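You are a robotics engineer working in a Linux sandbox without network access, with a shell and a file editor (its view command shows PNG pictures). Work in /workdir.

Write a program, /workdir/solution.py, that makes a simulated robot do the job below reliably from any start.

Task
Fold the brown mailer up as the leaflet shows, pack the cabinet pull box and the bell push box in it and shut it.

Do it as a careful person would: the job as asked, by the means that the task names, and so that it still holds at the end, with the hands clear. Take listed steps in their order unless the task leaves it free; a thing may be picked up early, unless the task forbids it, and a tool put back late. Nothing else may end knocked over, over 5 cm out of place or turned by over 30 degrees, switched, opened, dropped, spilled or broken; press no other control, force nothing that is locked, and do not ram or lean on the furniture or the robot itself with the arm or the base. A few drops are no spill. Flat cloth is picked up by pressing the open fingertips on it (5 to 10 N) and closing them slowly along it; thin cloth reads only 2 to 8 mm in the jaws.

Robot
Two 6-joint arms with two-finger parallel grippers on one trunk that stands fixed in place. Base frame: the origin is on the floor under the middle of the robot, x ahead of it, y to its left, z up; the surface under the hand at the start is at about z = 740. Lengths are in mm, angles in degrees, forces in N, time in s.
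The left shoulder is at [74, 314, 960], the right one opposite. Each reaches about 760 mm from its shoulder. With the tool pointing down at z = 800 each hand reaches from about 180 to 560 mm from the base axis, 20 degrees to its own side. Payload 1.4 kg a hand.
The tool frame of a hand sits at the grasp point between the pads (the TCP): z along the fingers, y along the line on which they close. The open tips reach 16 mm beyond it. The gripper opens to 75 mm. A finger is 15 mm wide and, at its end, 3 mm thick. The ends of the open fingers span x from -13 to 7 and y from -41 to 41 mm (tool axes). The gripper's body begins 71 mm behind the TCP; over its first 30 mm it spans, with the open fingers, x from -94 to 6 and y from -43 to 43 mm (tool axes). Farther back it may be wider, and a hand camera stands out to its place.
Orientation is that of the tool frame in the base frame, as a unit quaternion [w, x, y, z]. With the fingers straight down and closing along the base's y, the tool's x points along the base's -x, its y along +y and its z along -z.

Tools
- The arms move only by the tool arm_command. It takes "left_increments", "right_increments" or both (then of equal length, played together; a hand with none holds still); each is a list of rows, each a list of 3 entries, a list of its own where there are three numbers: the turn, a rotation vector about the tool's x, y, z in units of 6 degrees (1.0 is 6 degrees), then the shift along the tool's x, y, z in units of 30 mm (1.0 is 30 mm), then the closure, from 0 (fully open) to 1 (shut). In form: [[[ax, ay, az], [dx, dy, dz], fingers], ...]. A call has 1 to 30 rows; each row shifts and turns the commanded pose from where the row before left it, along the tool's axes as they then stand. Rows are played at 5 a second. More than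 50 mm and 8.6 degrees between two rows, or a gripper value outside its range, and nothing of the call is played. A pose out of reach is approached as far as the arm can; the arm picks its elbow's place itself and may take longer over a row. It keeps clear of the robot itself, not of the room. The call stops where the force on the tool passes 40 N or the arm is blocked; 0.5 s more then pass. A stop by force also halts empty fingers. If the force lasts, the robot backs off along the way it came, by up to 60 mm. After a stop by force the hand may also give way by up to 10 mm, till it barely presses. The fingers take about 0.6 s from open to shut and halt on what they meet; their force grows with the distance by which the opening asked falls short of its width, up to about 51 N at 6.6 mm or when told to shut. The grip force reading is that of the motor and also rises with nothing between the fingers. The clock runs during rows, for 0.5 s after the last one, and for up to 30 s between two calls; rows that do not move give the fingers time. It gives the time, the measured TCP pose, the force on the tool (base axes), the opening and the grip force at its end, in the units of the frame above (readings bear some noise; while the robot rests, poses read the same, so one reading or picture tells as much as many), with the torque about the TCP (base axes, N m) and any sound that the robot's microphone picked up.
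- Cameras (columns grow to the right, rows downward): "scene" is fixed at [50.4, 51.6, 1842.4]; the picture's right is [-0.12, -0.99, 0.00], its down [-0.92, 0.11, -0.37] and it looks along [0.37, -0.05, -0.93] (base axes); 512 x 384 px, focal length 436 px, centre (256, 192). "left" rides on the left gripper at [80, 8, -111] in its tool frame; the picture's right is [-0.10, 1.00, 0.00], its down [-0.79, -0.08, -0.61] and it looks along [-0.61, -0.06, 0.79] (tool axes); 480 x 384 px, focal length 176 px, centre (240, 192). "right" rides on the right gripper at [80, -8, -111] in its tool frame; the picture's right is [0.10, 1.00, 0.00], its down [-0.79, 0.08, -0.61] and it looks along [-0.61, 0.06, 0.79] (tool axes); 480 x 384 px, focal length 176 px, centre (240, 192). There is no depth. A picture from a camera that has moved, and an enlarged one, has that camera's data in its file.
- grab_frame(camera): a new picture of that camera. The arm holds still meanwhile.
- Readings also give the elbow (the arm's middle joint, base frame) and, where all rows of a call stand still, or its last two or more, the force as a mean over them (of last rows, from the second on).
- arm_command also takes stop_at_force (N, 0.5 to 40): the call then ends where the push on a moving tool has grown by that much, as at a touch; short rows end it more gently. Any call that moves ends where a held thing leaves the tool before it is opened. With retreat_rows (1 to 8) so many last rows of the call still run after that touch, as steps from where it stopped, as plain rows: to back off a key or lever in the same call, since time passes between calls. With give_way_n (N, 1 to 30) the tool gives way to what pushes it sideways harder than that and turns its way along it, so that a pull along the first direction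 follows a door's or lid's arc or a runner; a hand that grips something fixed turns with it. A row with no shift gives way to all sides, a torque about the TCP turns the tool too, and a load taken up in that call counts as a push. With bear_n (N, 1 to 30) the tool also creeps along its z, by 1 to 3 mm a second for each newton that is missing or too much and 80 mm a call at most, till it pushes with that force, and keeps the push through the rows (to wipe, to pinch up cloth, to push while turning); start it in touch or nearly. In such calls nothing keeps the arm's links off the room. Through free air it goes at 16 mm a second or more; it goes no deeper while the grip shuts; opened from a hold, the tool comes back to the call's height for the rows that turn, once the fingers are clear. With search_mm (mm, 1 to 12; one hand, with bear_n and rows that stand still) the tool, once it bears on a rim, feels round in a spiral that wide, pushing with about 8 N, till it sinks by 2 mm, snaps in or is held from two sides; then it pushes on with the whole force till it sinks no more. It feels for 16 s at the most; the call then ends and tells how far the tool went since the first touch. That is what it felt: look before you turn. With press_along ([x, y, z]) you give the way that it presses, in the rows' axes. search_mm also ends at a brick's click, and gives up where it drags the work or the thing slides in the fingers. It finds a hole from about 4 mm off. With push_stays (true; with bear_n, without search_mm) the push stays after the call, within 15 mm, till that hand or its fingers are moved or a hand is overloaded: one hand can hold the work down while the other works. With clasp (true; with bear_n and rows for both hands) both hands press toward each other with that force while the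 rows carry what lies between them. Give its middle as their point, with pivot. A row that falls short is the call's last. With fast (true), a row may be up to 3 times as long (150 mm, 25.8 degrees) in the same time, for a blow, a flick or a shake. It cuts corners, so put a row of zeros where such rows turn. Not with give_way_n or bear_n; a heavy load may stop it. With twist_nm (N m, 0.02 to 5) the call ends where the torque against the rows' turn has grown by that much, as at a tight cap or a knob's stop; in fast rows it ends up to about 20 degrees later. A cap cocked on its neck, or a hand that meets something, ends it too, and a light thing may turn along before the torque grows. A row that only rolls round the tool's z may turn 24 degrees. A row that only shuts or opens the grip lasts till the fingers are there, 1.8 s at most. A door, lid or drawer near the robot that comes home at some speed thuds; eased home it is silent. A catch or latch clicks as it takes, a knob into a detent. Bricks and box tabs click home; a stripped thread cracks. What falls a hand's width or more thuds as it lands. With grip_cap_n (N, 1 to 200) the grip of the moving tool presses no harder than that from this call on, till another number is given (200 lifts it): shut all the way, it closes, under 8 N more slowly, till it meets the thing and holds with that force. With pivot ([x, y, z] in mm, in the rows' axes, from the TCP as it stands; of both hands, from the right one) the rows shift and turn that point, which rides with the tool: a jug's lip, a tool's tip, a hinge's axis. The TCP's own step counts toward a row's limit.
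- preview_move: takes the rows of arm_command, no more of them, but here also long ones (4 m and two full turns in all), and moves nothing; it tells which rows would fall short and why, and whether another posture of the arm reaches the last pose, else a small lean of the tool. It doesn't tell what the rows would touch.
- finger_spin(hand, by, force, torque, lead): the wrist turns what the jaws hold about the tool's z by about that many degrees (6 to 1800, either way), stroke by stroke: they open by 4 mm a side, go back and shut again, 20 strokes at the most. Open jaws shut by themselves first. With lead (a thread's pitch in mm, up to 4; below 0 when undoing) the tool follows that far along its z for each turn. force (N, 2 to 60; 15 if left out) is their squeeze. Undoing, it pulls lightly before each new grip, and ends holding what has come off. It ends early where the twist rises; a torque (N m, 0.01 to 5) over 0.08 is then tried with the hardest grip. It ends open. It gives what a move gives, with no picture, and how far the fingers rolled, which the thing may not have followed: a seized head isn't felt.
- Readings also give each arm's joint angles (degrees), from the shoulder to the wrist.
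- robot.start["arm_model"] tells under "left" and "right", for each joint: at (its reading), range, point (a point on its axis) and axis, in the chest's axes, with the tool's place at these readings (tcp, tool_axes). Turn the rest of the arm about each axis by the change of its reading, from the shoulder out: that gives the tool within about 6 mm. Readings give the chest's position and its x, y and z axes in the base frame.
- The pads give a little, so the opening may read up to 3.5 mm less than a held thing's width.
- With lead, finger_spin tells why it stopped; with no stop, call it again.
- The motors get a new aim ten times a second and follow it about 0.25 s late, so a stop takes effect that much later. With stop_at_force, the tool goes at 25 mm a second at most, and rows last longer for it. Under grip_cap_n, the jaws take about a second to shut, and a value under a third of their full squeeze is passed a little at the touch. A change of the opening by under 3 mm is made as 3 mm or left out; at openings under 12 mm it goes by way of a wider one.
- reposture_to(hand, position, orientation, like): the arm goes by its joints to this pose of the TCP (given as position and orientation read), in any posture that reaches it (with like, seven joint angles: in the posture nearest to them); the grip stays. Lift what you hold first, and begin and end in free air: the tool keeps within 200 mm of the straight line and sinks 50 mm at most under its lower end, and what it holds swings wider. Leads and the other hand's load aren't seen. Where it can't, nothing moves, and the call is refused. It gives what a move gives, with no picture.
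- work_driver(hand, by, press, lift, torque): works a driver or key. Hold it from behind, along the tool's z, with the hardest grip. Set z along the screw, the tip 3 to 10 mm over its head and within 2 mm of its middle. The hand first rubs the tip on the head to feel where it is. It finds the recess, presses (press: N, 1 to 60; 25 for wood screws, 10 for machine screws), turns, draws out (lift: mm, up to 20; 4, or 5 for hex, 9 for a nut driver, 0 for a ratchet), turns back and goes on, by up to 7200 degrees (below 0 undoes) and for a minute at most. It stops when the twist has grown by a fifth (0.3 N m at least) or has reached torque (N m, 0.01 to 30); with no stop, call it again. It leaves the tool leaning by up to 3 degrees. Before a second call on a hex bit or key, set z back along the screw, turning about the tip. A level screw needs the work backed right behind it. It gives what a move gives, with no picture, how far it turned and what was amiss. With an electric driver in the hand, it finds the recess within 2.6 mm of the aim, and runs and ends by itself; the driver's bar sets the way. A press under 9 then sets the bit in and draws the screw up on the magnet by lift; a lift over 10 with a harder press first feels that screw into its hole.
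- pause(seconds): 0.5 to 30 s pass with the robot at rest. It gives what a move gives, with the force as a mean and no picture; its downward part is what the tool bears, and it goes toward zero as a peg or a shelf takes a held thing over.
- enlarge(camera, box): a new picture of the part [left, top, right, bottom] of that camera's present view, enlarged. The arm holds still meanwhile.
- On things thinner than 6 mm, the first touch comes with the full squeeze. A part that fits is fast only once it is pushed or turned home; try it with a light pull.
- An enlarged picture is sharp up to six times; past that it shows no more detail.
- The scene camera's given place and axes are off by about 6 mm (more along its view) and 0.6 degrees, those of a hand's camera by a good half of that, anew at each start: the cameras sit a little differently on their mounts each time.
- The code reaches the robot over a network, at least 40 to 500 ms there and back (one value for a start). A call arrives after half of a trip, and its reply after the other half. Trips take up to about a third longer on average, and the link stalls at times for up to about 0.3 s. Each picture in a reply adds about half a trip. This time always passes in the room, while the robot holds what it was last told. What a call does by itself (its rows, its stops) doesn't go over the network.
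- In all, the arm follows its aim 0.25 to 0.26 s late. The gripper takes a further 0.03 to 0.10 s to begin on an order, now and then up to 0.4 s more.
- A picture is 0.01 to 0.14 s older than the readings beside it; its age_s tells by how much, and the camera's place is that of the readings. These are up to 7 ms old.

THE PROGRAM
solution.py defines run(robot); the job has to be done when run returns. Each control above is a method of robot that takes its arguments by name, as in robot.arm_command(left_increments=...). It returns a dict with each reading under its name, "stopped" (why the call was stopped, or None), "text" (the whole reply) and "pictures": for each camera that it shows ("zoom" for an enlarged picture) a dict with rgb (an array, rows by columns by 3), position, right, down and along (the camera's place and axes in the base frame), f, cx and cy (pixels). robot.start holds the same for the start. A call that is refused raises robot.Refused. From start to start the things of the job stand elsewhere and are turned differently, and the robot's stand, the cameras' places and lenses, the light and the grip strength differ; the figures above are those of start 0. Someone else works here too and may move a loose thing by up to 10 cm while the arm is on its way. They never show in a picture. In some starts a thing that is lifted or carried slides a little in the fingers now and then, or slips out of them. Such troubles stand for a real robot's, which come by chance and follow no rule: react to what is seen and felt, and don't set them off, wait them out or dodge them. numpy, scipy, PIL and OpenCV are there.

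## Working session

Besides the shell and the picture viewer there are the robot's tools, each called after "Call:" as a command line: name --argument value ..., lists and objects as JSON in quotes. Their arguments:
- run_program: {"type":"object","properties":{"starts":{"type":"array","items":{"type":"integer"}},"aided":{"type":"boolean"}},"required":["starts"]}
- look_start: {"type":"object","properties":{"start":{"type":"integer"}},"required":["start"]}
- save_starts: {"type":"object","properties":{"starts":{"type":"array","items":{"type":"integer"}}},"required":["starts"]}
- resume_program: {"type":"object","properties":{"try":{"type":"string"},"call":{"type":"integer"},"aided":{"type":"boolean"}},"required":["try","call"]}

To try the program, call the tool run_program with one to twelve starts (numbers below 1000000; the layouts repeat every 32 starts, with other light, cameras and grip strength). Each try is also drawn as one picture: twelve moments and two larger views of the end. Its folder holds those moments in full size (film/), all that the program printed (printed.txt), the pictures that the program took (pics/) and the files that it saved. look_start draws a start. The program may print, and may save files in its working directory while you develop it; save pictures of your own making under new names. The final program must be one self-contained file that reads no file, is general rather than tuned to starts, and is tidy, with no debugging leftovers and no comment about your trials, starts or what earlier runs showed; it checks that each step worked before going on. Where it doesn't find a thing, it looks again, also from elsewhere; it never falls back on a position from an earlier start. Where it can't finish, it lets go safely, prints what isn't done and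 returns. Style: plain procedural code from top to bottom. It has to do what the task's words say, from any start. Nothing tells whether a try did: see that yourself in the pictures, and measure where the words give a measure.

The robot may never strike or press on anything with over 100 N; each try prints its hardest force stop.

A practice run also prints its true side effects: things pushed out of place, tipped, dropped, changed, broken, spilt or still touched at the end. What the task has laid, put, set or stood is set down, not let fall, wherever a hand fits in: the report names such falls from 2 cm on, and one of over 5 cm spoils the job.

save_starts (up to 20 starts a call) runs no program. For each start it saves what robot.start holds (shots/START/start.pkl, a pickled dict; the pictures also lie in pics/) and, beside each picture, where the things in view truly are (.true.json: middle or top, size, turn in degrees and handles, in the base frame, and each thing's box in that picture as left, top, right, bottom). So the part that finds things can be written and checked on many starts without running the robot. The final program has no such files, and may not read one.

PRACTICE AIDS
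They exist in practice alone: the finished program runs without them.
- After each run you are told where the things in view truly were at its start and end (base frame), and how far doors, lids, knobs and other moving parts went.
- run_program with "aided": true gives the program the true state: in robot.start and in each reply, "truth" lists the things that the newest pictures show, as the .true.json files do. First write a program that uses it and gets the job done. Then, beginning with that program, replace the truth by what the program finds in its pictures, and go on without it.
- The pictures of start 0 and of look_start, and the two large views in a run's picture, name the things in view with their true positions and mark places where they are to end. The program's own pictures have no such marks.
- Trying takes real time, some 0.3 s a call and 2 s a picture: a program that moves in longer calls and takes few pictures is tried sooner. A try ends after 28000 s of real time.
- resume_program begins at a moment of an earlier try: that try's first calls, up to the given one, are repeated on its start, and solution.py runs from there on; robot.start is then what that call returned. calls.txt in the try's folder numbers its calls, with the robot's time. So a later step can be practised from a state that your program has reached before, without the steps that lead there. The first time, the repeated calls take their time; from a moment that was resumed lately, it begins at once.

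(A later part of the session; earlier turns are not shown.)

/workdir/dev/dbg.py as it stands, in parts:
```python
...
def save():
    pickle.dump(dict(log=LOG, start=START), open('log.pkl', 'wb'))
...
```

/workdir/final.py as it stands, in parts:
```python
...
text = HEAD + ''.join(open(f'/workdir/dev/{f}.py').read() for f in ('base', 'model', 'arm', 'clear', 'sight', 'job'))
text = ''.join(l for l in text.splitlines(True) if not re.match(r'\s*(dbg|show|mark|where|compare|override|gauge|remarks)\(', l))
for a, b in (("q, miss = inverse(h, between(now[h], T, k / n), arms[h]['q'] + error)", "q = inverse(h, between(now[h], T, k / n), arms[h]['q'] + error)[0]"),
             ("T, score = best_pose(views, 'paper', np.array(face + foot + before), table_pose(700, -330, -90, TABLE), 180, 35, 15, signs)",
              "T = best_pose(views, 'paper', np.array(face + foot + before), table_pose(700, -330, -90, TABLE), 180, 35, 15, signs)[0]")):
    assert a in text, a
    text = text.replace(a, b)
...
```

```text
truly, at the start (base frame, mm): brown mailer middle [361.0, 188.0, 741.0], turned -101.0 degrees; cabinet pull box middle [562.0, 427.0, 750.0], turned -75.0 degrees; brown mailer inside top [365.0, 187.0, 743.0], turned -101.0 degrees; bell push box middle [397.0, -279.0, 750.0], turned -157.0 degrees; brown mailer left inner wall middle [400.0, 389.0, 741.0], turned to 0.0 degrees (shut 90.0, open 0.0); brown mailer left front ear middle [292.0, 326.0, 741.0], turned to -0.0 degrees (shut 90.0, open 0.0); brown mailer left wall top middle [393.0, 354.0, 741.0], turned to 0.0 degrees (shut 90.0, open 0.0); brown mailer left outer wall middle [386.0, 317.0, 741.0], turned to 0.0 degrees (shut 90.0, open 0.0); leaflet middle [656.0, -279.0, 873.0], turned -96.0 degrees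; brown mailer right inner wall middle [322.0, -14.0, 741.0], turned to 0.0 degrees (shut 90.0, open 0.0); brown mailer left back ear middle [476.0, 290.0, 741.0], turned to 0.0 degrees (shut 90.0, open 0.0); brown mailer front wall middle [268.0, 206.0, 741.0], turned to 0.0 degrees (shut 90.0, open 0.0)
truly, at the end (base frame, mm): brown mailer middle [436.0, -32.0, 741.0], turned -85.0 degrees; cabinet pull box middle [472.0, -30.0, 753.0], turned 96.0 degrees; brown mailer inside top [440.0, -31.0, 743.0], turned -85.0 degrees; bell push box middle [425.0, -40.0, 753.0], turned -84.0 degrees; brown mailer left wall top middle [427.0, 63.0, 809.0], turned to 85.7 degrees (shut 90.0, open 0.0); brown mailer right wall top middle [445.0, -127.0, 809.0], turned to 90.4 degrees (shut 90.0, open 0.0); brown mailer left front ear middle [393.0, 60.0, 774.0], turned to 89.5 degrees (shut 90.0, open 0.0); brown mailer left lid wing middle [429.0, 53.0, 781.0], turned to 93.8 degrees (shut 90.0, open 0.0); brown mailer right front ear middle [410.0, -130.0, 774.0], turned to 89.5 degrees (shut 90.0, open 0.0); brown mailer left outer wall middle [427.0, 66.0, 775.0], turned to 89.6 degrees (shut 90.0, open 0.0); brown mailer left inner wall middle [428.0, 59.0, 776.0], turned to 93.7 degrees (shut 90.0, open 0.0); brown mailer right lid wing middle [444.0, -116.0, 781.0], turned to 94.8 degrees (shut 90.0, open 0.0); brown mailer right outer wall middle [445.0, -130.0, 775.0], turned to 89.6 degrees (shut 90.0, open 0.0); brown mailer right inner wall middle [444.0, -123.0, 775.0], turned to 89.0 degrees (shut 90.0, open 0.0); brown mailer lid middle [436.0, -32.0, 806.0], turned to 91.2 degrees (shut 90.0, open 0.0); brown mailer front wall middle [374.0, -37.0, 775.0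], turned to 89.3 degrees (shut 90.0, open 0.0)
truly, parts that move: brown mailer left inner wall turns from 90 (shut) to 0 (open) degrees: 0 at the start, 0 to 106.7 on the way, 93.7 at the end; brown mailer left front ear turns from 90 (shut) to 0 (open) degrees: -0 at the start, -77.5 to 165.3 on the way, 89.5 at the end; brown mailer left wall top turns from 90 (shut) to 0 (open) degrees: 0 at the start, 0 to 99.5 on the way, 85.7 at the end; brown mailer left outer wall turns from 90 (shut) to 0 (open) degrees: 0 at the start, 0 to 90.4 on the way, 89.6 at the end; brown mailer right inner wall turns from 90 (shut) to 0 (open) degrees: 0 at the start, 0 to 109.2 on the way, 89 at the end; brown mailer left back ear turns from 90 (shut) to 0 (open) degrees: 0 at the start, -7.1 to 169.5 on the way, 89.6 at the end; brown mailer front wall turns from 90 (shut) to 0 (open) degrees: 0 at the start, 0 to 160.9 on the way, 89.3 at the end; brown mailer back wall turns from 90 (shut) to 0 (open) degrees: -0 at the start, -0 to 139.5 on the way, 91 at the end
Done: the mailer is folded up and shut, with both boxes in it.

start 251: the program ran to its end; ended at 1454 s after 781 calls; force stops 0; side effects: none; picture: runs/068_start251/film.png
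truly, at the start (base frame, mm): brown mailer middle [400.0, 18.0, 741.0], turned -85.0 degrees; cabinet pull box middle [483.0, 303.0, 750.0], turned 154.0 degrees; brown mailer inside top [404.0, 19.0, 743.0], turned -85.0 degrees; bell push box middle [556.0, -218.0, 750.0], turned -144.0 degrees; brown mailer left inner wall middle [384.0, 223.0, 741.0], turned to 0.0 degrees (shut 90.0, open 0.0); brown mailer right inner wall middle [417.0, -186.0, 741.0], turned to 0.0 degrees (shut 90.0, open 0.0); brown mailer left wall top middle [387.0, 187.0, 741.0], turned to 0.0 degrees (shut 90.0, open 0.0); brown mailer right wall top middle [414.0, -150.0, 741.0], turned to 0.0 degrees (shut 90.0, open 0.0); brown mailer left front ear middle [297.0, 133.0, 741.0], turned to -0.0 degrees (shut 90.0, open 0.0); brown mailer left outer wall middle [390.0, 150.0, 741.0], turned to 0.0 degrees (shut 90.0, open 0.0); leaflet middle [755.0, -404.0, 873.0], turned -91.0 degrees; brown mailer right front ear middle [317.0, -112.0, 741.0], turned to -0.0 degrees (shut 90.0, open 0.0)
truly, at the end (base frame, mm): brown mailer middle [388.0, -20.0, 741.0], turned -93.0 degrees; cabinet pull box middle [425.0, -28.0, 753.0], turned 87.0 degrees; bell push box middle [377.0, -28.0, 753.0], turned -93.0 degrees; brown mailer right wall top middle [382.0, -115.0, 809.0], turned to 85.0 degrees (shut 90.0, open 0.0); brown mailer left wall top middle [393.0, 75.0, 809.0], turned to 81.5 degrees (shut 90.0, open 0.0); brown mailer left front ear middle [359.0, 77.0, 774.0], turned to 89.6 degrees (shut 90.0, open 0.0); brown mailer right front ear middle [348.0, -113.0, 774.0], turned to 89.5 degrees (shut 90.0, open 0.0); brown mailer right lid wing middle [384.0, -103.0, 781.0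], turned to 97.2 degrees (shut 90.0, open 0.0); brown mailer left lid wing middle [394.0, 65.0, 781.0], turned to 95.2 degrees (shut 90.0, open 0.0); brown mailer right outer wall middle [382.0, -118.0, 775.0], turned to 89.6 degrees (shut 90.0, open 0.0); brown mailer left inner wall middle [393.0, 72.0, 777.0], turned to 97.8 degrees (shut 90.0, open 0.0); brown mailer left outer wall middle [394.0, 79.0, 775.0], turned to 89.6 degrees (shut 90.0, open 0.0); brown mailer right inner wall middle [383.0, -111.0, 776.0], turned to 94.4 degrees (shut 90.0, open 0.0); brown mailer lid middle [389.0, -20.0, 806.0], turned to 91.5 degrees (shut 90.0, open 0.0); brown mailer front wall middle [326.0, -16.0, 775.0], turned to 89.4 degrees (shut 90.0, open 0.0); brown mailer tuck flap middle [329.0, -16.0, 774.0], turned to 88.1 degrees (shut 90.0, open 0.0)
truly, parts that move: brown mailer left inner wall turns from 90 (shut) to 0 (open) degrees: 0 at the start, 0 to 109.5 on the way, 97.8 at the end; brown mailer right inner wall turns from 90 (shut) to 0 (open) degrees: 0 at the start, 0 to 111.1 on the way, 94.4 at the end; brown mailer left wall top turns from 90 (shut) to 0 (open) degrees: 0 at the start, 0 to 98.9 on the way, 81.5 at the end; brown mailer right wall top turns from 90 (shut) to 0 (open) degrees: 0 at the start, 0 to 98 on the way, 85 at the end; brown mailer left front ear turns from 90 (shut) to 0 (open) degrees: -0 at the start, -76.3 to 165.1 on the way, 89.6 at the end; brown mailer left outer wall turns from 90 (shut) to 0 (open) degrees: 0 at the start, 0 to 90.4 on the way, 89.6 at the end; brown mailer right front ear turns from 90 (shut) to 0 (open) degrees: -0 at the start, -76.3 to 172 on the way, 89.5 at the end; brown mailer right outer wall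 turns from 90 (shut) to 0 (open) degrees: 0 at the start, 0 to 90.5 on the way, 89.6 at the end
Done: the mailer is folded up and shut, with both boxes in it.

start 254: the program ran to its end; ended at 1618 s after 841 calls; force stops 0; side effects: none; picture: runs/068_start254/film.png
truly, at the start (base frame, mm): brown mailer middle [391.0, 297.0, 741.0], turned -161.0 degrees; cabinet pull box middle [277.0, 515.0, 750.0], turned -12.0 degrees; brown mailer inside top [393.0, 293.0, 743.0], turned -161.0 degrees; bell push box middle [386.0, -259.0, 750.0], turned 37.0 degrees; brown mailer right front ear middle [245.0, 346.0, 741.0], turned to -0.0 degrees (shut 90.0, open 0.0); brown mailer front wall middle [361.0, 387.0, 741.0], turned to 0.0 degrees (shut 90.0, open 0.0); brown mailer right outer wall middle [267.0, 254.0, 741.0], turned to 0.0 degrees (shut 90.0, open 0.0); brown mailer right wall top middle [232.0, 242.0, 741.0], turned to 0.0 degrees (shut 90.0, open 0.0); brown mailer right inner wall middle [197.0, 231.0, 741.0], turned to 0.0 degrees (shut 90.0, open 0.0); brown mailer right back ear middle [306.0, 169.0, 741.0], turned to 0.0 degrees (shut 90.0, open 0.0); brown mailer back wall middle [422.0, 207.0, 741.0], turned to -0.0 degrees (shut 90.0, open 0.0); brown mailer left front ear middle [477.0, 425.0, 741.0], turned to -0.0 degrees (shut 90.0, open 0.0); brown mailer left outer wall middle [516.0, 340.0, 741.0], turned to 0.0 degrees (shut 90.0, open 0.0); brown mailer left wall top middle [551.0, 352.0, 741.0], turned to 0.0 degrees (shut 90.0, open 0.0); brown mailer left back ear middle [538.0, 248.0, 741.0], turned to 0.0 degrees (shut 90.0, open 0.0); brown mailer right lid wing middle [347.0, 82.0, 741.0],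 turned to 0.0 degrees (shut 90.0, open 0.0)
truly, at the end (base frame, mm): brown mailer middle [424.0, -26.0, 741.0], turned -83.0 degrees; cabinet pull box middle [463.0, -32.0, 753.0], turned -83.0 degrees; brown mailer inside top [428.0, -25.0, 743.0], turned -83.0 degrees; bell push box middle [415.0, -36.0, 753.0], turned 97.0 degrees; brown mailer left wall top middle [413.0, 69.0, 809.0], turned to 88.0 degrees (shut 90.0, open 0.0); brown mailer right wall top middle [436.0, -120.0, 809.0], turned to 81.2 degrees (shut 90.0, open 0.0); brown mailer left lid wing middle [415.0, 59.0, 781.0], turned to 93.2 degrees (shut 90.0, open 0.0); brown mailer right front ear middle [402.0, -124.0, 774.0], turned to 89.6 degrees (shut 90.0, open 0.0); brown mailer left outer wall middle [412.0, 72.0, 775.0], turned to 89.6 degrees (shut 90.0, open 0.0); brown mailer left inner wall middle [413.0, 65.0, 776.0], turned to 91.4 degrees (shut 90.0, open 0.0); brown mailer right lid wing middle [436.0, -110.0, 781.0], turned to 94.8 degrees (shut 90.0, open 0.0); brown mailer right inner wall middle [436.0, -116.0, 777.0], turned to 98.1 degrees (shut 90.0, open 0.0); brown mailer right outer wall middle [437.0, -123.0, 775.0], turned to 89.7 degrees (shut 90.0, open 0.0); brown mailer lid middle [425.0, -26.0, 806.0], turned to 91.1 degrees (shut 90.0, open 0.0); brown mailer front wall middle [363.0, -33.0, 775.0], turned to 89.2 degrees (shut 90.0, open 0.0); brown mailer tuck flap middle [366.0, -33.0, 774.0], turned to 88.5 degrees (shut 90.0, open 0.0)
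truly, parts that move: brown mailer right front ear turns from 90 (shut) to 0 (open) degrees: -0 at the start, -78.7 to 172 on the way, 89.6 at the end; brown mailer front wall turns from 90 (shut) to 0 (open) degrees: 0 at the start, 0 to 161.3 on the way, 89.2 at the end; brown mailer right outer wall turns from 90 (shut) to 0 (open) degrees: 0 at the start, 0 to 90.6 on the way, 89.7 at the end; brown mailer right wall top turns from 90 (shut) to 0 (open) degrees: 0 at the start, 0 to 98.2 on the way, 81.2 at the end; brown mailer right inner wall turns from 90 (shut) to 0 (open) degrees: 0 at the start, 0 to 111.1 on the way, 98.1 at the end; brown mailer right back ear turns from 90 (shut) to 0 (open) degrees: 0 at the start, -1.2 to 169.5 on the way, 89.6 at the end; brown mailer back wall turns from 90 (shut) to 0 (open) degrees: -0 at the start, -0.2 to 139.5 on the way, 91.1 at the end; brown mailer left front ear turns from 90 (shut) to 0 (open) degrees: -0 at the start, -78.7 to 165.6 on the way, 89.5 at the end
Done: the mailer is folded up and shut, with both boxes in it.

start 255: the program ran to its end; ended at 1726 s after 991 calls; force stops 0; side effects: none; picture: runs/068_start255/film.png
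truly, at the start (base frame, mm): brown mailer middle [382.0, 57.0, 741.0], turned -92.0 degrees; cabinet pull box middle [458.0, 506.0, 750.0], turned -18.0 degrees; brown mailer inside top [386.0, 57.0, 743.0], turned -92.0 degrees; bell push box middle [420.0, -311.0, 750.0], turned 102.0 degrees; brown mailer right inner wall middle [375.0, -148.0, 741.0], turned to 0.0 degrees (shut 90.0, open 0.0); brown mailer left inner wall middle [388.0, 262.0, 741.0], turned to 0.0 degrees (shut 90.0, open 0.0); leaflet middle [645.0, -328.0, 873.0], turned -77.0 degrees; brown mailer right wall top middle [377.0, -112.0, 741.0], turned to 0.0 degrees (shut 90.0, open 0.0); brown mailer left wall top middle [387.0, 226.0, 741.0], turned to 0.0 degrees (shut 90.0, open 0.0); brown mailer right outer wall middle [378.0, -75.0, 741.0], turned to 0.0 degrees (shut 90.0, open 0.0); brown mailer right front ear middle [284.0, -63.0, 741.0], turned to -0.0 degrees (shut 90.0, open 0.0); brown mailer left front ear middle [292.0, 182.0, 741.0], turned to -0.0 degrees (shut 90.0, open 0.0); brown mailer left outer wall middle [386.0, 189.0, 741.0], turned to 0.0 degrees (shut 90.0, open 0.0)
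truly, at the end (base frame, mm): brown mailer middle [427.0, -89.0, 741.0], turned -82.0 degrees; brown mailer left wall top middle [414.0, 5.0, 809.0], turned to 88.0 degrees (shut 90.0, open 0.0); brown mailer right wall top middle [440.0, -183.0, 809.0], turned to 87.5 degrees (shut 90.0, open 0.0); brown mailer left lid wing middle [416.0, -3.0, 781.0], turned to 90.1 degrees (shut 90.0, open 0.0); brown mailer right front ear middle [406.0, -188.0, 774.0], turned to 89.6 degrees (shut 90.0, open 0.0); brown mailer left outer wall middle [414.0, 9.0, 775.0], turned to 89.6 degrees (shut 90.0, open 0.0); brown mailer left inner wall middle [415.0, 2.0, 776.0], turned to 91.4 degrees (shut 90.0, open 0.0); brown mailer right lid wing middle [439.0, -173.0, 781.0], turned to 95.1 degrees (shut 90.0, open 0.0); brown mailer lid middle [427.0, -89.0, 806.0], turned to 91.4 degrees (shut 90.0, open 0.0); brown mailer right inner wall middle [439.0, -179.0, 776.0], turned to 91.9 degrees (shut 90.0, open 0.0); brown mailer right outer wall middle [440.0, -187.0, 775.0], turned to 89.6 degrees (shut 90.0, open 0.0); brown mailer front wall middle [366.0, -97.0, 775.0], turned to 89.4 degrees (shut 90.0, open 0.0); brown mailer tuck flap middle [369.0, -97.0, 774.0], turned to 88.2 degrees (shut 90.0, open 0.0); brown mailer back wall middle [487.0, -81.0, 775.0], turned to 90.8 degrees (shut 90.0, open 0.0); leaflet middle [646.0, -328.0, 873.0], turned -78.0 degrees
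truly, parts that move: brown mailer right inner wall turns from 90 (shut) to 0 (open) degrees: 0 at the start, 0 to 109.5 on the way, 91.9 at the end; brown mailer left inner wall turns from 90 (shut) to 0 (open) degrees: 0 at the start, -0.2 to 99.3 on the way, 91.4 at the end; brown mailer right wall top turns from 90 (shut) to 0 (open) degrees: 0 at the start, -0.1 to 98.4 on the way, 87.5 at the end; brown mailer left wall top turns from 90 (shut) to 0 (open) degrees: 0 at the start, -0.3 to 98.4 on the way, 88 at the end; brown mailer right outer wall turns from 90 (shut) to 0 (open) degrees: 0 at the start, 0 to 90.6 on the way, 89.6 at the end; brown mailer right front ear turns from 90 (shut) to 0 (open) degrees: -0 at the start, -78 to 172 on the way, 89.6 at the end; brown mailer left front ear turns from 90 (shut) to 0 (open) degrees: -0 at the start, -78 to 166.7 on the way, 89.5 at the end; brown mailer left outer wall turns from 90 (shut) to 0 (open) degrees: 0 at the start, 0 to 90.4 on the way, 89.6 at the end
Trying again to shut the lid: the wing was missed
Done: the mailer is folded up and shut, with both boxes in it.
```

```bash
cd /workdir; cp dev/final_064.py /tmp/keep_final.py; tail -175 runs/068_start231/calls.txt | cut -c1-220 | head -120
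```

```text
713 1350.0 s arm_command
714 1351.3 s arm_command
715 1352.8 s arm_command
716 1354.3 s arm_command
717 1358.0 s arm_command
718 1358.2 s enlarge
719 1360.9 s arm_command
720 1361.1 s enlarge
721 1366.0 s arm_command
722 1372.7 s arm_command
723 1375.7 s arm_command
724 1376.8 s arm_command
725 1377.8 s arm_command
726 1379.2 s arm_command
727 1380.6 s arm_command
728 1382.1 s arm_command
729 1383.6 s arm_command
730 1388.2 s arm_command
731 1388.4 s enlarge
732 1388.7 s enlarge
733 1392.5 s arm_command
734 1395.7 s arm_command
735 1395.9 s grab_frame
736 1398.5 s arm_command
737 1400.5 s arm_command
738 1401.7 s arm_command
739 1402.8 s arm_command
740 1403.9 s arm_command
741 1406.4 s arm_command
742 1408.7 s arm_command
743 1411.2 s arm_command
744 1414.9 s arm_command
745 1415.0 s enlarge
746 1415.4 s enlarge
747 1419.3 s arm_command
748 1422.5 s arm_command
749 1422.7 s grab_frame
750 1424.6 s arm_command
751 1425.7 s arm_command
752 1426.8 s arm_command
753 1427.9 s arm_command
754 1429.0 s arm_command
755 1432.2 s arm_command
756 1437.0 s arm_command
757 1438.9 s arm_command
758 1440.0 s arm_command
759 1441.2 s arm_command
760 1442.3 s arm_command
761 1443.4 s arm_command
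762 1444.9 s arm_command
763 1446.2 s arm_command
764 1447.9 s arm_command
765 1449.7 s arm_command
766 1450.8 s arm_command
767 1451.9 s arm_command
768 1453.2 s arm_command
769 1454.9 s arm_command
770 1456.0 s arm_command
771 1457.2 s arm_command
772 1458.9 s arm_command
773 1460.0 s arm_command
774 1461.1 s arm_command
775 1462.9 s arm_command
776 1464.4 s arm_command
777 1466.3 s arm_command
778 1468.4 s arm_command
779 1472.5 s arm_command
780 1474.3 s arm_command
781 1477.0 s arm_command
782 1478.9 s arm_command
783 1483.2 s arm_command
784 1483.4 s enlarge
785 1483.7 s enlarge
786 1487.4 s arm_command
787 1490.1 s arm_command
788 1490.3 s grab_frame
789 1494.0 s arm_command
790 1495.9 s arm_command
791 1500.7 s arm_command
792 1502.8 s arm_command
793 1505.5 s arm_command
794 1509.1 s arm_command
795 1509.3 s enlarge
796 1509.6 s enlarge
797 1513.3 s arm_command
798 1516.1 s arm_command
799 1516.3 s grab_frame
800 1520.0 s arm_command
801 1521.7 s arm_command
802 1526.4 s arm_command
803 1528.5 s arm_command
804 1531.2 s arm_command
805 1535.0 s arm_command
806 1535.2 s enlarge
807 1535.5 s enlarge
808 1539.1 s arm_command
809 1541.9 s arm_command
810 1542.1 s grab_frame
811 1545.7 s arm_command
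812 1547.4 s arm_command
813 1552.1 s arm_command
814 1554.3 s arm_command
815 1557.0 s arm_command
816 1560.9 s arm_command
817 1561.1 s enlarge
818 1561.4 s enlarge
819 1565.1 s arm_command
820 1567.9 s arm_command
821 1568.1 s grab_frame
822 1571.8 s arm_command
823 1573.5 s arm_command
824 1578.2 s arm_command
825 1580.3 s arm_command
826 1583.0 s arm_command
827 1586.7 s arm_command
828 1586.9 s enlarge
829 1587.2 s enlarge
830 1590.9 s arm_command
831 1593.6 s arm_command
832 1593.8 s grab_frame
```

View /workdir/runs/068_start231/film.png

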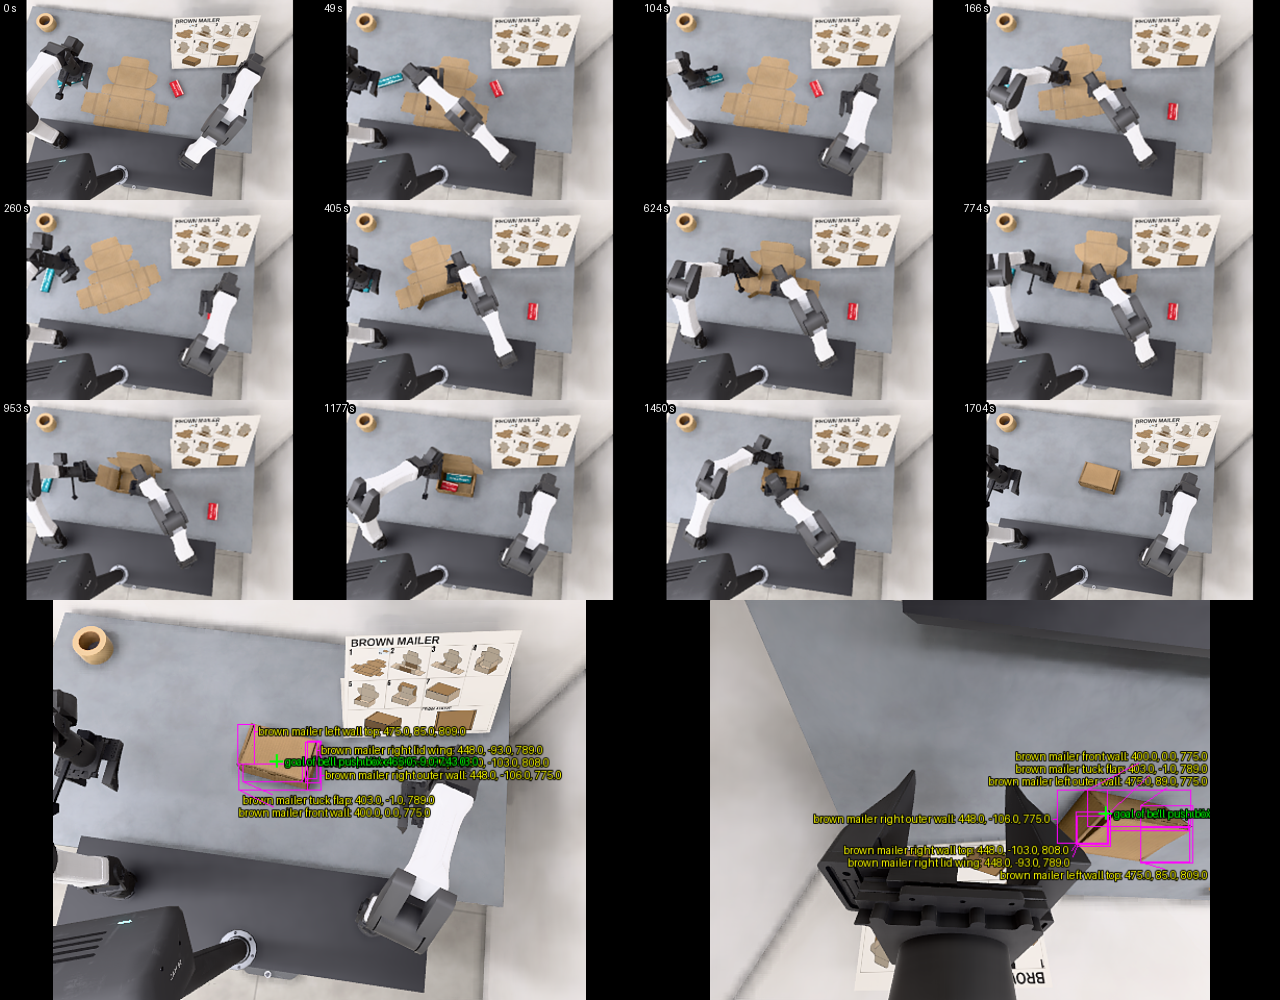

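```bash
cd /workdir && grep -n -v "arm_command$\|enlarge$\|grab_frame$" runs/068_start231/calls.txt | cut -c1-200 | tail -12; sed -n 615,735p runs/068_start231/calls.txt | awk '{printf "%s %s %s | ", $1,$2,substr($4,1,3)}'; echo; ls runs/068_start231/pics | grep png | tail -60 | tr '\n' ' '; echo; grep -n -v "arm_command$\|enlarge$\|grab_frame$" runs/068_start232/calls.txt | cut -c1-200 | tail -12;  sed -n 660,800p runs/068_start232/calls.txt | awk '{printf "%s %s %s | ", $1,$2,substr($4,1,3)}'
```

```text
459:459 876.5 s reposture_to
460:460 877.4 s reposture_to
465:465 885.5 s reposture_to
466:466 886.5 s reposture_to
516:516 975.2 s reposture_to
517:517 976.1 s reposture_to
869:869 1680.5 s reposture_to
870:870 1681.4 s reposture_to
871:871 1682.3 s reposture_to
872:872 1683.2 s reposture_to
881:881 1694.9 s reposture_to
882:882 1695.8 s reposture_to
615 1169.8 enl | 616 1170.2 enl | 617 1173.7 arm | 618 1177.1 arm | 619 1177.3 gra | 620 1179.1 arm | 621 1180.2 arm | 622 1181.3 arm | 623 1182.5 arm | 624 1184.4 arm | 625 1186.3 arm | 626 1190.6 arm | 627 1192.7 arm | 628 1193.8 arm | 629 1194.9 arm | 630 1196.0 arm | 631 1197.1 arm | 632 1198.7 arm | 633 1200.6 arm | 634 1202.0 arm | 635 1204.2 arm | 636 1205.7 arm | 637 1207.2 arm | 638 1208.1 arm | 639 1209.7 arm | 640 1213.5 arm | 641 1217.3 arm | 642 1217.5 gra | 643 1222.4 arm | 644 1222.6 enl | 645 1222.9 enl | 646 1226.7 arm | 647 1229.2 arm | 648 1229.4 gra | 649 1231.4 arm | 650 1232.5 arm | 651 1233.7 arm | 652 1234.8 arm | 653 1235.9 arm | 654 1237.8 arm | 655 1239.9 arm | 656 1241.0 arm | 657 1242.3 arm | 658 1243.2 arm | 659 1246.8 arm | 660 1247.0 enl | 661 1249.7 arm | 662 1249.9 enl | 663 1257.7 arm | 664 1260.6 arm | 665 1262.1 arm | 666 1263.2 arm | 667 1264.3 arm | 668 1265.5 arm | 669 1266.6 arm |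 670 1267.9 arm | 671 1269.2 arm | 672 1270.5 arm | 673 1272.5 arm | 674 1274.0 arm | 675 1275.8 arm | 676 1277.9 arm | 677 1284.4 arm | 678 1285.9 arm | 679 1287.4 arm | 680 1288.9 arm | 681 1290.6 arm | 682 1293.2 arm | 683 1293.4 enl | 684 1296.3 arm | 685 1296.5 enl | 686 1300.8 arm | 687 1302.3 arm | 688 1303.4 arm | 689 1304.5 arm | 690 1305.6 arm | 691 1307.2 arm | 692 1308.3 arm | 693 1309.5 arm | 694 1310.5 arm | 695 1311.7 arm | 696 1314.0 arm | 697 1320.8 arm | 698 1323.6 arm | 699 1326.5 arm | 700 1328.0 arm | 701 1329.6 arm | 702 1333.0 arm | 703 1334.5 arm | 704 1335.7 arm | 705 1337.0 arm | 706 1338.3 arm | 707 1339.6 arm | 708 1341.2 arm | 709 1342.8 arm | 710 1344.1 arm | 711 1345.8 arm | 712 1348.7 arm | 713 1350.0 arm | 714 1351.3 arm | 715 1352.8 arm | 716 1354.3 arm | 717 1358.0 arm | 718 1358.2 enl | 719 1360.9 arm | 720 1361.1 enl | 721 1366.0 arm | 722 1372.7 arm | 723 1375.7 arm | 724 1376.8 arm | 725 1377.8 arm | 726 1379.2 arm | 727 1380.6 arm | 728 1382.1 arm | 729 1383.6 arm | 730 1388.2 arm | 731 1388.4 enl | 732 1388.7 enl | 733 1392.5 arm | 734 1395.7 arm | 735 1395.9 gra | 
546_right.png 599_zoom.png 600_zoom.png 603_right.png 605_right.png 624_right.png 626_zoom.png 627_zoom.png 630_right.png 642_right.png 644_zoom.png 645_zoom.png 649_left.png 651_left.png 671_right.png 673_zoom.png 674_zoom.png 678_left.png 701_right.png 703_zoom.png 704_zoom.png 707_right.png 720_zoom.png 722_zoom.png 743_zoom.png 745_zoom.png 779_zoom.png 781_zoom.png 793_zoom.png 794_zoom.png 797_right.png 807_zoom.png 808_zoom.png 811_right.png 847_zoom.png 848_zoom.png 851_right.png 858_zoom.png 859_zoom.png 862_right.png 870_zoom.png 871_zoom.png 874_right.png 881_zoom.png 882_zoom.png 885_right.png 892_zoom.png 893_zoom.png 896_right.png 904_zoom.png 905_zoom.png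 908_right.png 915_zoom.png 916_zoom.png 919_right.png 926_zoom.png 927_zoom.png 930_right.png 944_zoom.png 945_zoom.png 
488:488 986.8 s reposture_to
489:489 987.7 s reposture_to
540:540 1085.4 s reposture_to
541:541 1086.4 s reposture_to
724:724 1450.7 s reposture_to
725:725 1451.6 s reposture_to
726:726 1452.6 s reposture_to
727:727 1453.6 s reposture_to
832:832 1644.9 s reposture_to
833:833 1645.9 s reposture_to
660 1327.3 arm | 661 1328.9 arm | 662 1329.8 arm | 663 1331.4 arm | 664 1335.3 arm | 665 1338.6 arm | 666 1338.9 gra | 667 1343.7 arm | 668 1344.0 enl | 669 1344.4 enl | 670 1348.2 arm | 671 1350.9 arm | 672 1351.2 gra | 673 1353.4 arm | 674 1354.5 arm | 675 1355.7 arm | 676 1356.9 arm | 677 1358.1 arm | 678 1360.1 arm | 679 1361.2 arm | 680 1362.7 arm | 681 1363.7 arm | 682 1367.4 arm | 683 1367.7 enl | 684 1370.4 arm | 685 1370.8 enl | 686 1375.9 arm | 687 1377.5 arm | 688 1378.7 arm | 689 1379.9 arm | 690 1381.1 arm | 691 1382.3 arm | 692 1383.7 arm | 693 1385.1 arm | 694 1386.5 arm | 695 1388.6 arm | 696 1390.2 arm | 697 1391.6 arm | 698 1393.2 arm | 699 1399.8 arm | 700 1401.4 arm | 701 1403.0 arm | 702 1404.6 arm | 703 1406.5 arm | 704 1409.1 arm | 705 1409.4 enl | 706 1412.2 arm | 707 1412.4 enl | 708 1416.7 arm | 709 1418.3 arm | 710 1419.5 arm | 711 1420.7 arm | 712 1422.3 arm | 713 1423.5 arm | 714 1424.7 arm | 715 1425.8 arm | 716 1427.0 arm | 717 1429.2 arm | 718 1436.0 arm | 719 1438.9 arm | 720 1441.7 arm | 721 1443.2 arm | 722 1445.1 arm | 723 1449.6 arm | 724 1450.7 rep | 725 1451.6 rep | 726 1452.6 rep | 727 1453.6 rep | 728 1454.6 arm | 729 1456.2 arm | 730 1458.0 arm | 731 1459.0 arm | 732 1460.6 arm | 733 1462.3 arm | 734 1466.6 arm | 735 1466.9 enl | 736 1467.3 enl | 737 1471.5 arm | 738 1475.3 arm | 739 1475.6 gra | 740 1477.3 arm | 741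 1478.5 arm | 742 1479.8 arm | 743 1481.0 arm | 744 1482.2 arm | 745 1484.8 arm | 746 1486.8 arm | 747 1488.8 arm | 748 1490.9 arm | 749 1492.5 arm | 750 1496.1 arm | 751 1496.4 enl | 752 1499.1 arm | 753 1499.4 enl | 754 1502.4 arm | 755 1504.0 arm | 756 1505.2 arm | 757 1506.7 arm | 758 1508.1 arm | 759 1509.5 arm | 760 1511.6 arm | 761 1513.2 arm | 762 1514.9 arm | 763 1516.6 arm | 764 1519.7 arm | 765 1521.0 arm | 766 1522.5 arm | 767 1524.1 arm | 768 1525.7 arm | 769 1529.3 arm | 770 1529.7 enl | 771 1532.4 arm | 772 1532.8 enl | 773 1537.6 arm | 774 1544.2 arm | 775 1547.2 arm | 776 1548.2 arm | 777 1549.2 arm | 778 1550.6 arm | 779 1552.0 arm | 780 1553.6 arm | 781 1555.3 arm | 782 1559.8 arm | 783 1560.0 enl | 784 1560.5 enl | 785 1564.4 arm | 786 1567.6 arm | 787 1567.8 gra | 788 1570.6 arm | 789 1572.6 arm | 790 1573.8 arm | 791 1574.9 arm | 792 1576.2 arm | 793 1577.4 arm | 794 1580.2 arm | 795 1581.3 arm | 796 1583.7 arm | 797 1586.3 arm | 798 1590.0 arm | 799 1590.5 enl | 800 1591.0 enl | 
```

```bash
cd /workdir && python3 - <<'P'
from PIL import Image, ImageDraw
d='runs/068_start231/pics/'
names=['701_right','703_zoom','704_zoom','779_zoom','793_zoom','794_zoom','797_right','807_zoom','808_zoom','811_right','847_zoom','848_zoom']
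W,H=400,320
im=Image.new('RGB',(4*W,3*H))
for k,n in enumerate(names):
    a=Image.open(d+n+'.png').convert('RGB'); a.thumbnail((W,H)); im.paste(a,(k%4*W,k//4*H)); ImageDraw.Draw(im).text((k%4*W+4,k//4*H+4),n,fill='yellow')
im.save('/tmp/m231.png')
P
```

```text
(no output)
```

View /tmp/m231.png

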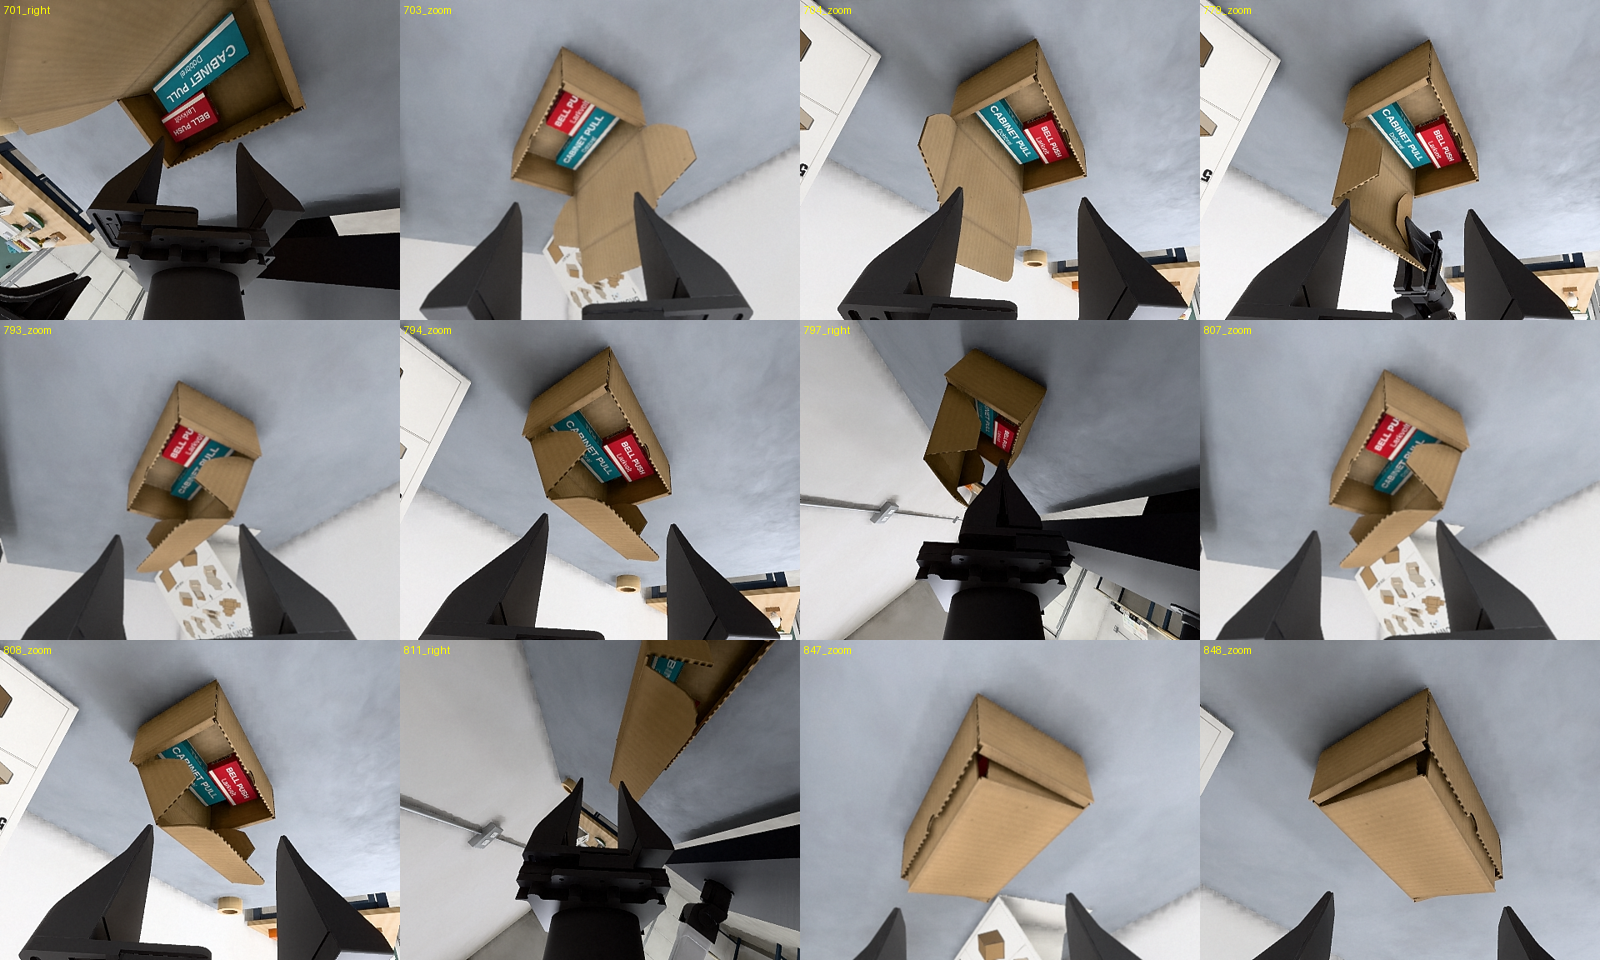

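```bash
cd /workdir && python3 - <<'P'
from PIL import Image, ImageDraw
d='runs/068_start231/pics/'
names=['603_right','605_right','624_right','627_zoom','630_right','642_right','645_zoom','671_right']
W,H=400,320
im=Image.new('RGB',(4*W,2*H))
for k,n in enumerate(names):
    a=Image.open(d+n+'.png').convert('RGB'); a.thumbnail((W,H)); im.paste(a,(k%4*W,k//4*H)); ImageDraw.Draw(im).text((k%4*W+4,k//4*H+4),n,fill='yellow')
im.save('/tmp/m231.png')
P
sed -n 540,615p runs/068_start231/calls.txt | awk '{printf "%s %s %s | ", $1,$2,substr($4,1,3)}'; echo; grep -h "in box" runs/06[01]_*/trace.txt | awk '{ for(i=1;i<=NF;i++) if($i=="in") {s=""; for(j=i+2;j<=i+6;j++) s=s" "$j; print $1, s} }' | tr -d '[]' | awk '($2<80 && $2>-80 && $3<60 && $3>-60){printf "%s:%d,%d ", $1,$2,$3}'
```

```text
540 1015.5 arm | 541 1017.2 arm | 542 1020.8 arm | 543 1021.0 enl | 544 1021.3 enl | 545 1026.9 arm | 546 1030.2 arm | 547 1030.4 gra | 548 1033.2 arm | 549 1033.4 gra | 550 1035.0 arm | 551 1036.1 arm | 552 1037.2 arm | 553 1038.4 arm | 554 1039.9 arm | 555 1043.6 arm | 556 1045.3 arm | 557 1050.3 arm | 558 1052.3 arm | 559 1053.4 arm | 560 1054.5 arm | 561 1056.6 arm | 562 1058.3 arm | 563 1060.7 arm | 564 1065.7 arm | 565 1072.5 arm | 566 1073.4 arm | 567 1073.6 gra | 568 1078.2 arm | 569 1078.4 enl | 570 1078.8 enl | 571 1082.5 arm | 572 1085.4 arm | 573 1085.6 gra | 574 1087.7 arm | 575 1088.8 arm | 576 1089.9 arm | 577 1091.0 arm | 578 1095.0 arm | 579 1096.1 arm | 580 1097.2 arm | 581 1098.3 arm | 582 1099.4 arm | 583 1101.5 arm | 584 1104.5 arm | 585 1104.7 gra | 586 1109.2 arm | 587 1109.4 enl | 588 1109.7 enl | 589 1113.2 arm | 590 1117.0 arm | 591 1117.2 gra | 592 1119.8 arm | 593 1120.0 gra | 594 1121.6 arm | 595 1122.7 arm | 596 1123.9 arm | 597 1125.0 arm | 598 1126.5 arm | 599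 1130.6 arm | 600 1132.3 arm | 601 1138.7 arm | 602 1140.6 arm | 603 1141.7 arm | 604 1142.8 arm | 605 1144.3 arm | 606 1145.4 arm | 607 1147.5 arm | 608 1149.3 arm | 609 1151.8 arm | 610 1157.0 arm | 611 1163.9 arm | 612 1164.8 arm | 613 1165.0 gra | 614 1169.7 arm | 615 1169.8 enl | 
bell:12,-5 bell:11,-26 bell:11,-24 bell:11,-24 cabi:0,34 bell:11,-34 cabi:-3,35 bell:2,-13 bell:12,-4 bell:11,-29 bell:11,-28 bell:11,-28 cabi:4,31 bell:12,-31 cabi:4,35 bell:9,-12 bell:13,-5 bell:12,-23 bell:12,-22 bell:12,-22 cabi:1,33 bell:11,-36 cabi:2,35 bell:7,-16 bell:13,-3 bell:10,-28 bell:10,-28 bell:10,-28 cabi:5,34 bell:12,-31 cabi:0,35 bell:6,-12 bell:8,-3 bell:7,-26 bell:7,-22 bell:7,-22 cabi:3,34 bell:6,-29 cabi:2,32 bell:3,-15 bell:14,-6 bell:13,-27 bell:13,-24 bell:13,-24 cabi:1,31 bell:13,-34 cabi:-2,35 bell:6,-12 bell:12,-5 bell:12,-28 bell:11,-26 bell:11,-26 cabi:6,36 bell:12,-30 cabi:3,35 bell:2,-12 bell:12,0 bell:10,-26 bell:10,-25 bell:10,-25 cabi:4,34 bell:11,-30 cabi:2,37 bell:5,-11 bell:13,-3 bell:14,-29 bell:13,-26 bell:13,-26 cabi:2,31 bell:14,-32 cabi:1,36 bell:7,-11 bell:15,-4 bell:14,-24 bell:14,-22 bell:14,-22 cabi:3,36 bell:12,-32 cabi:-2,33 bell:4,-15 bell:12,-8 bell:9,-28 bell:9,-28 bell:9,-28 cabi:5,31 bell:10,-35 cabi:2,35 bell:0,-13 bell:8,-6 bell:6,-29 bell:7,-25 bell:7,-25 cabi:5,33 bell:8,-31 cabi:3,36 bell:-1,-12 bell:12,-2 bell:9,-27 bell:9,-27 bell:9,-27 cabi:3,32 bell:10,-28 cabi:4,34 bell:3,-13 bell:7,-3 bell:6,-27 bell:7,-23 bell:7,-23 cabi:4,32 bell:6,-29 cabi:3,36 bell:2,-12 bell:8,-3 bell:9,-30 bell:9,-28 bell:9,-28 cabi:11,35 bell:11,-30 cabi:6,33 bell:6,-20 bell:9,-3 bell:4,-29 bell:4,-27 bell:4,-27 cabi:4,35 bell:6,-29 cabi:0,35 bell:-1,-14 bell:12,-3 bell:10,-25 bell:11,-22 bell:11,-22 cabi:6,34 bell:10,-31 cabi:4,36 bell:6,-12 bell:10,-4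 bell:10,-28 bell:10,-25 bell:10,-25 cabi:1,30 bell:11,-29 cabi:0,37 bell:4,-10 bell:13,-4 bell:11,-23 bell:11,-21 bell:11,-21 cabi:2,34 bell:12,-31 cabi:1,34 bell:7,-13 bell:9,-2 bell:9,-25 bell:9,-21 bell:9,-21 cabi:2,34 bell:8,-27 cabi:1,35 bell:4,-12 bell:9,-5 bell:7,-28 bell:7,-27 bell:7,-27 cabi:4,33 bell:8,-30 cabi:2,36 bell:2,-12 
```

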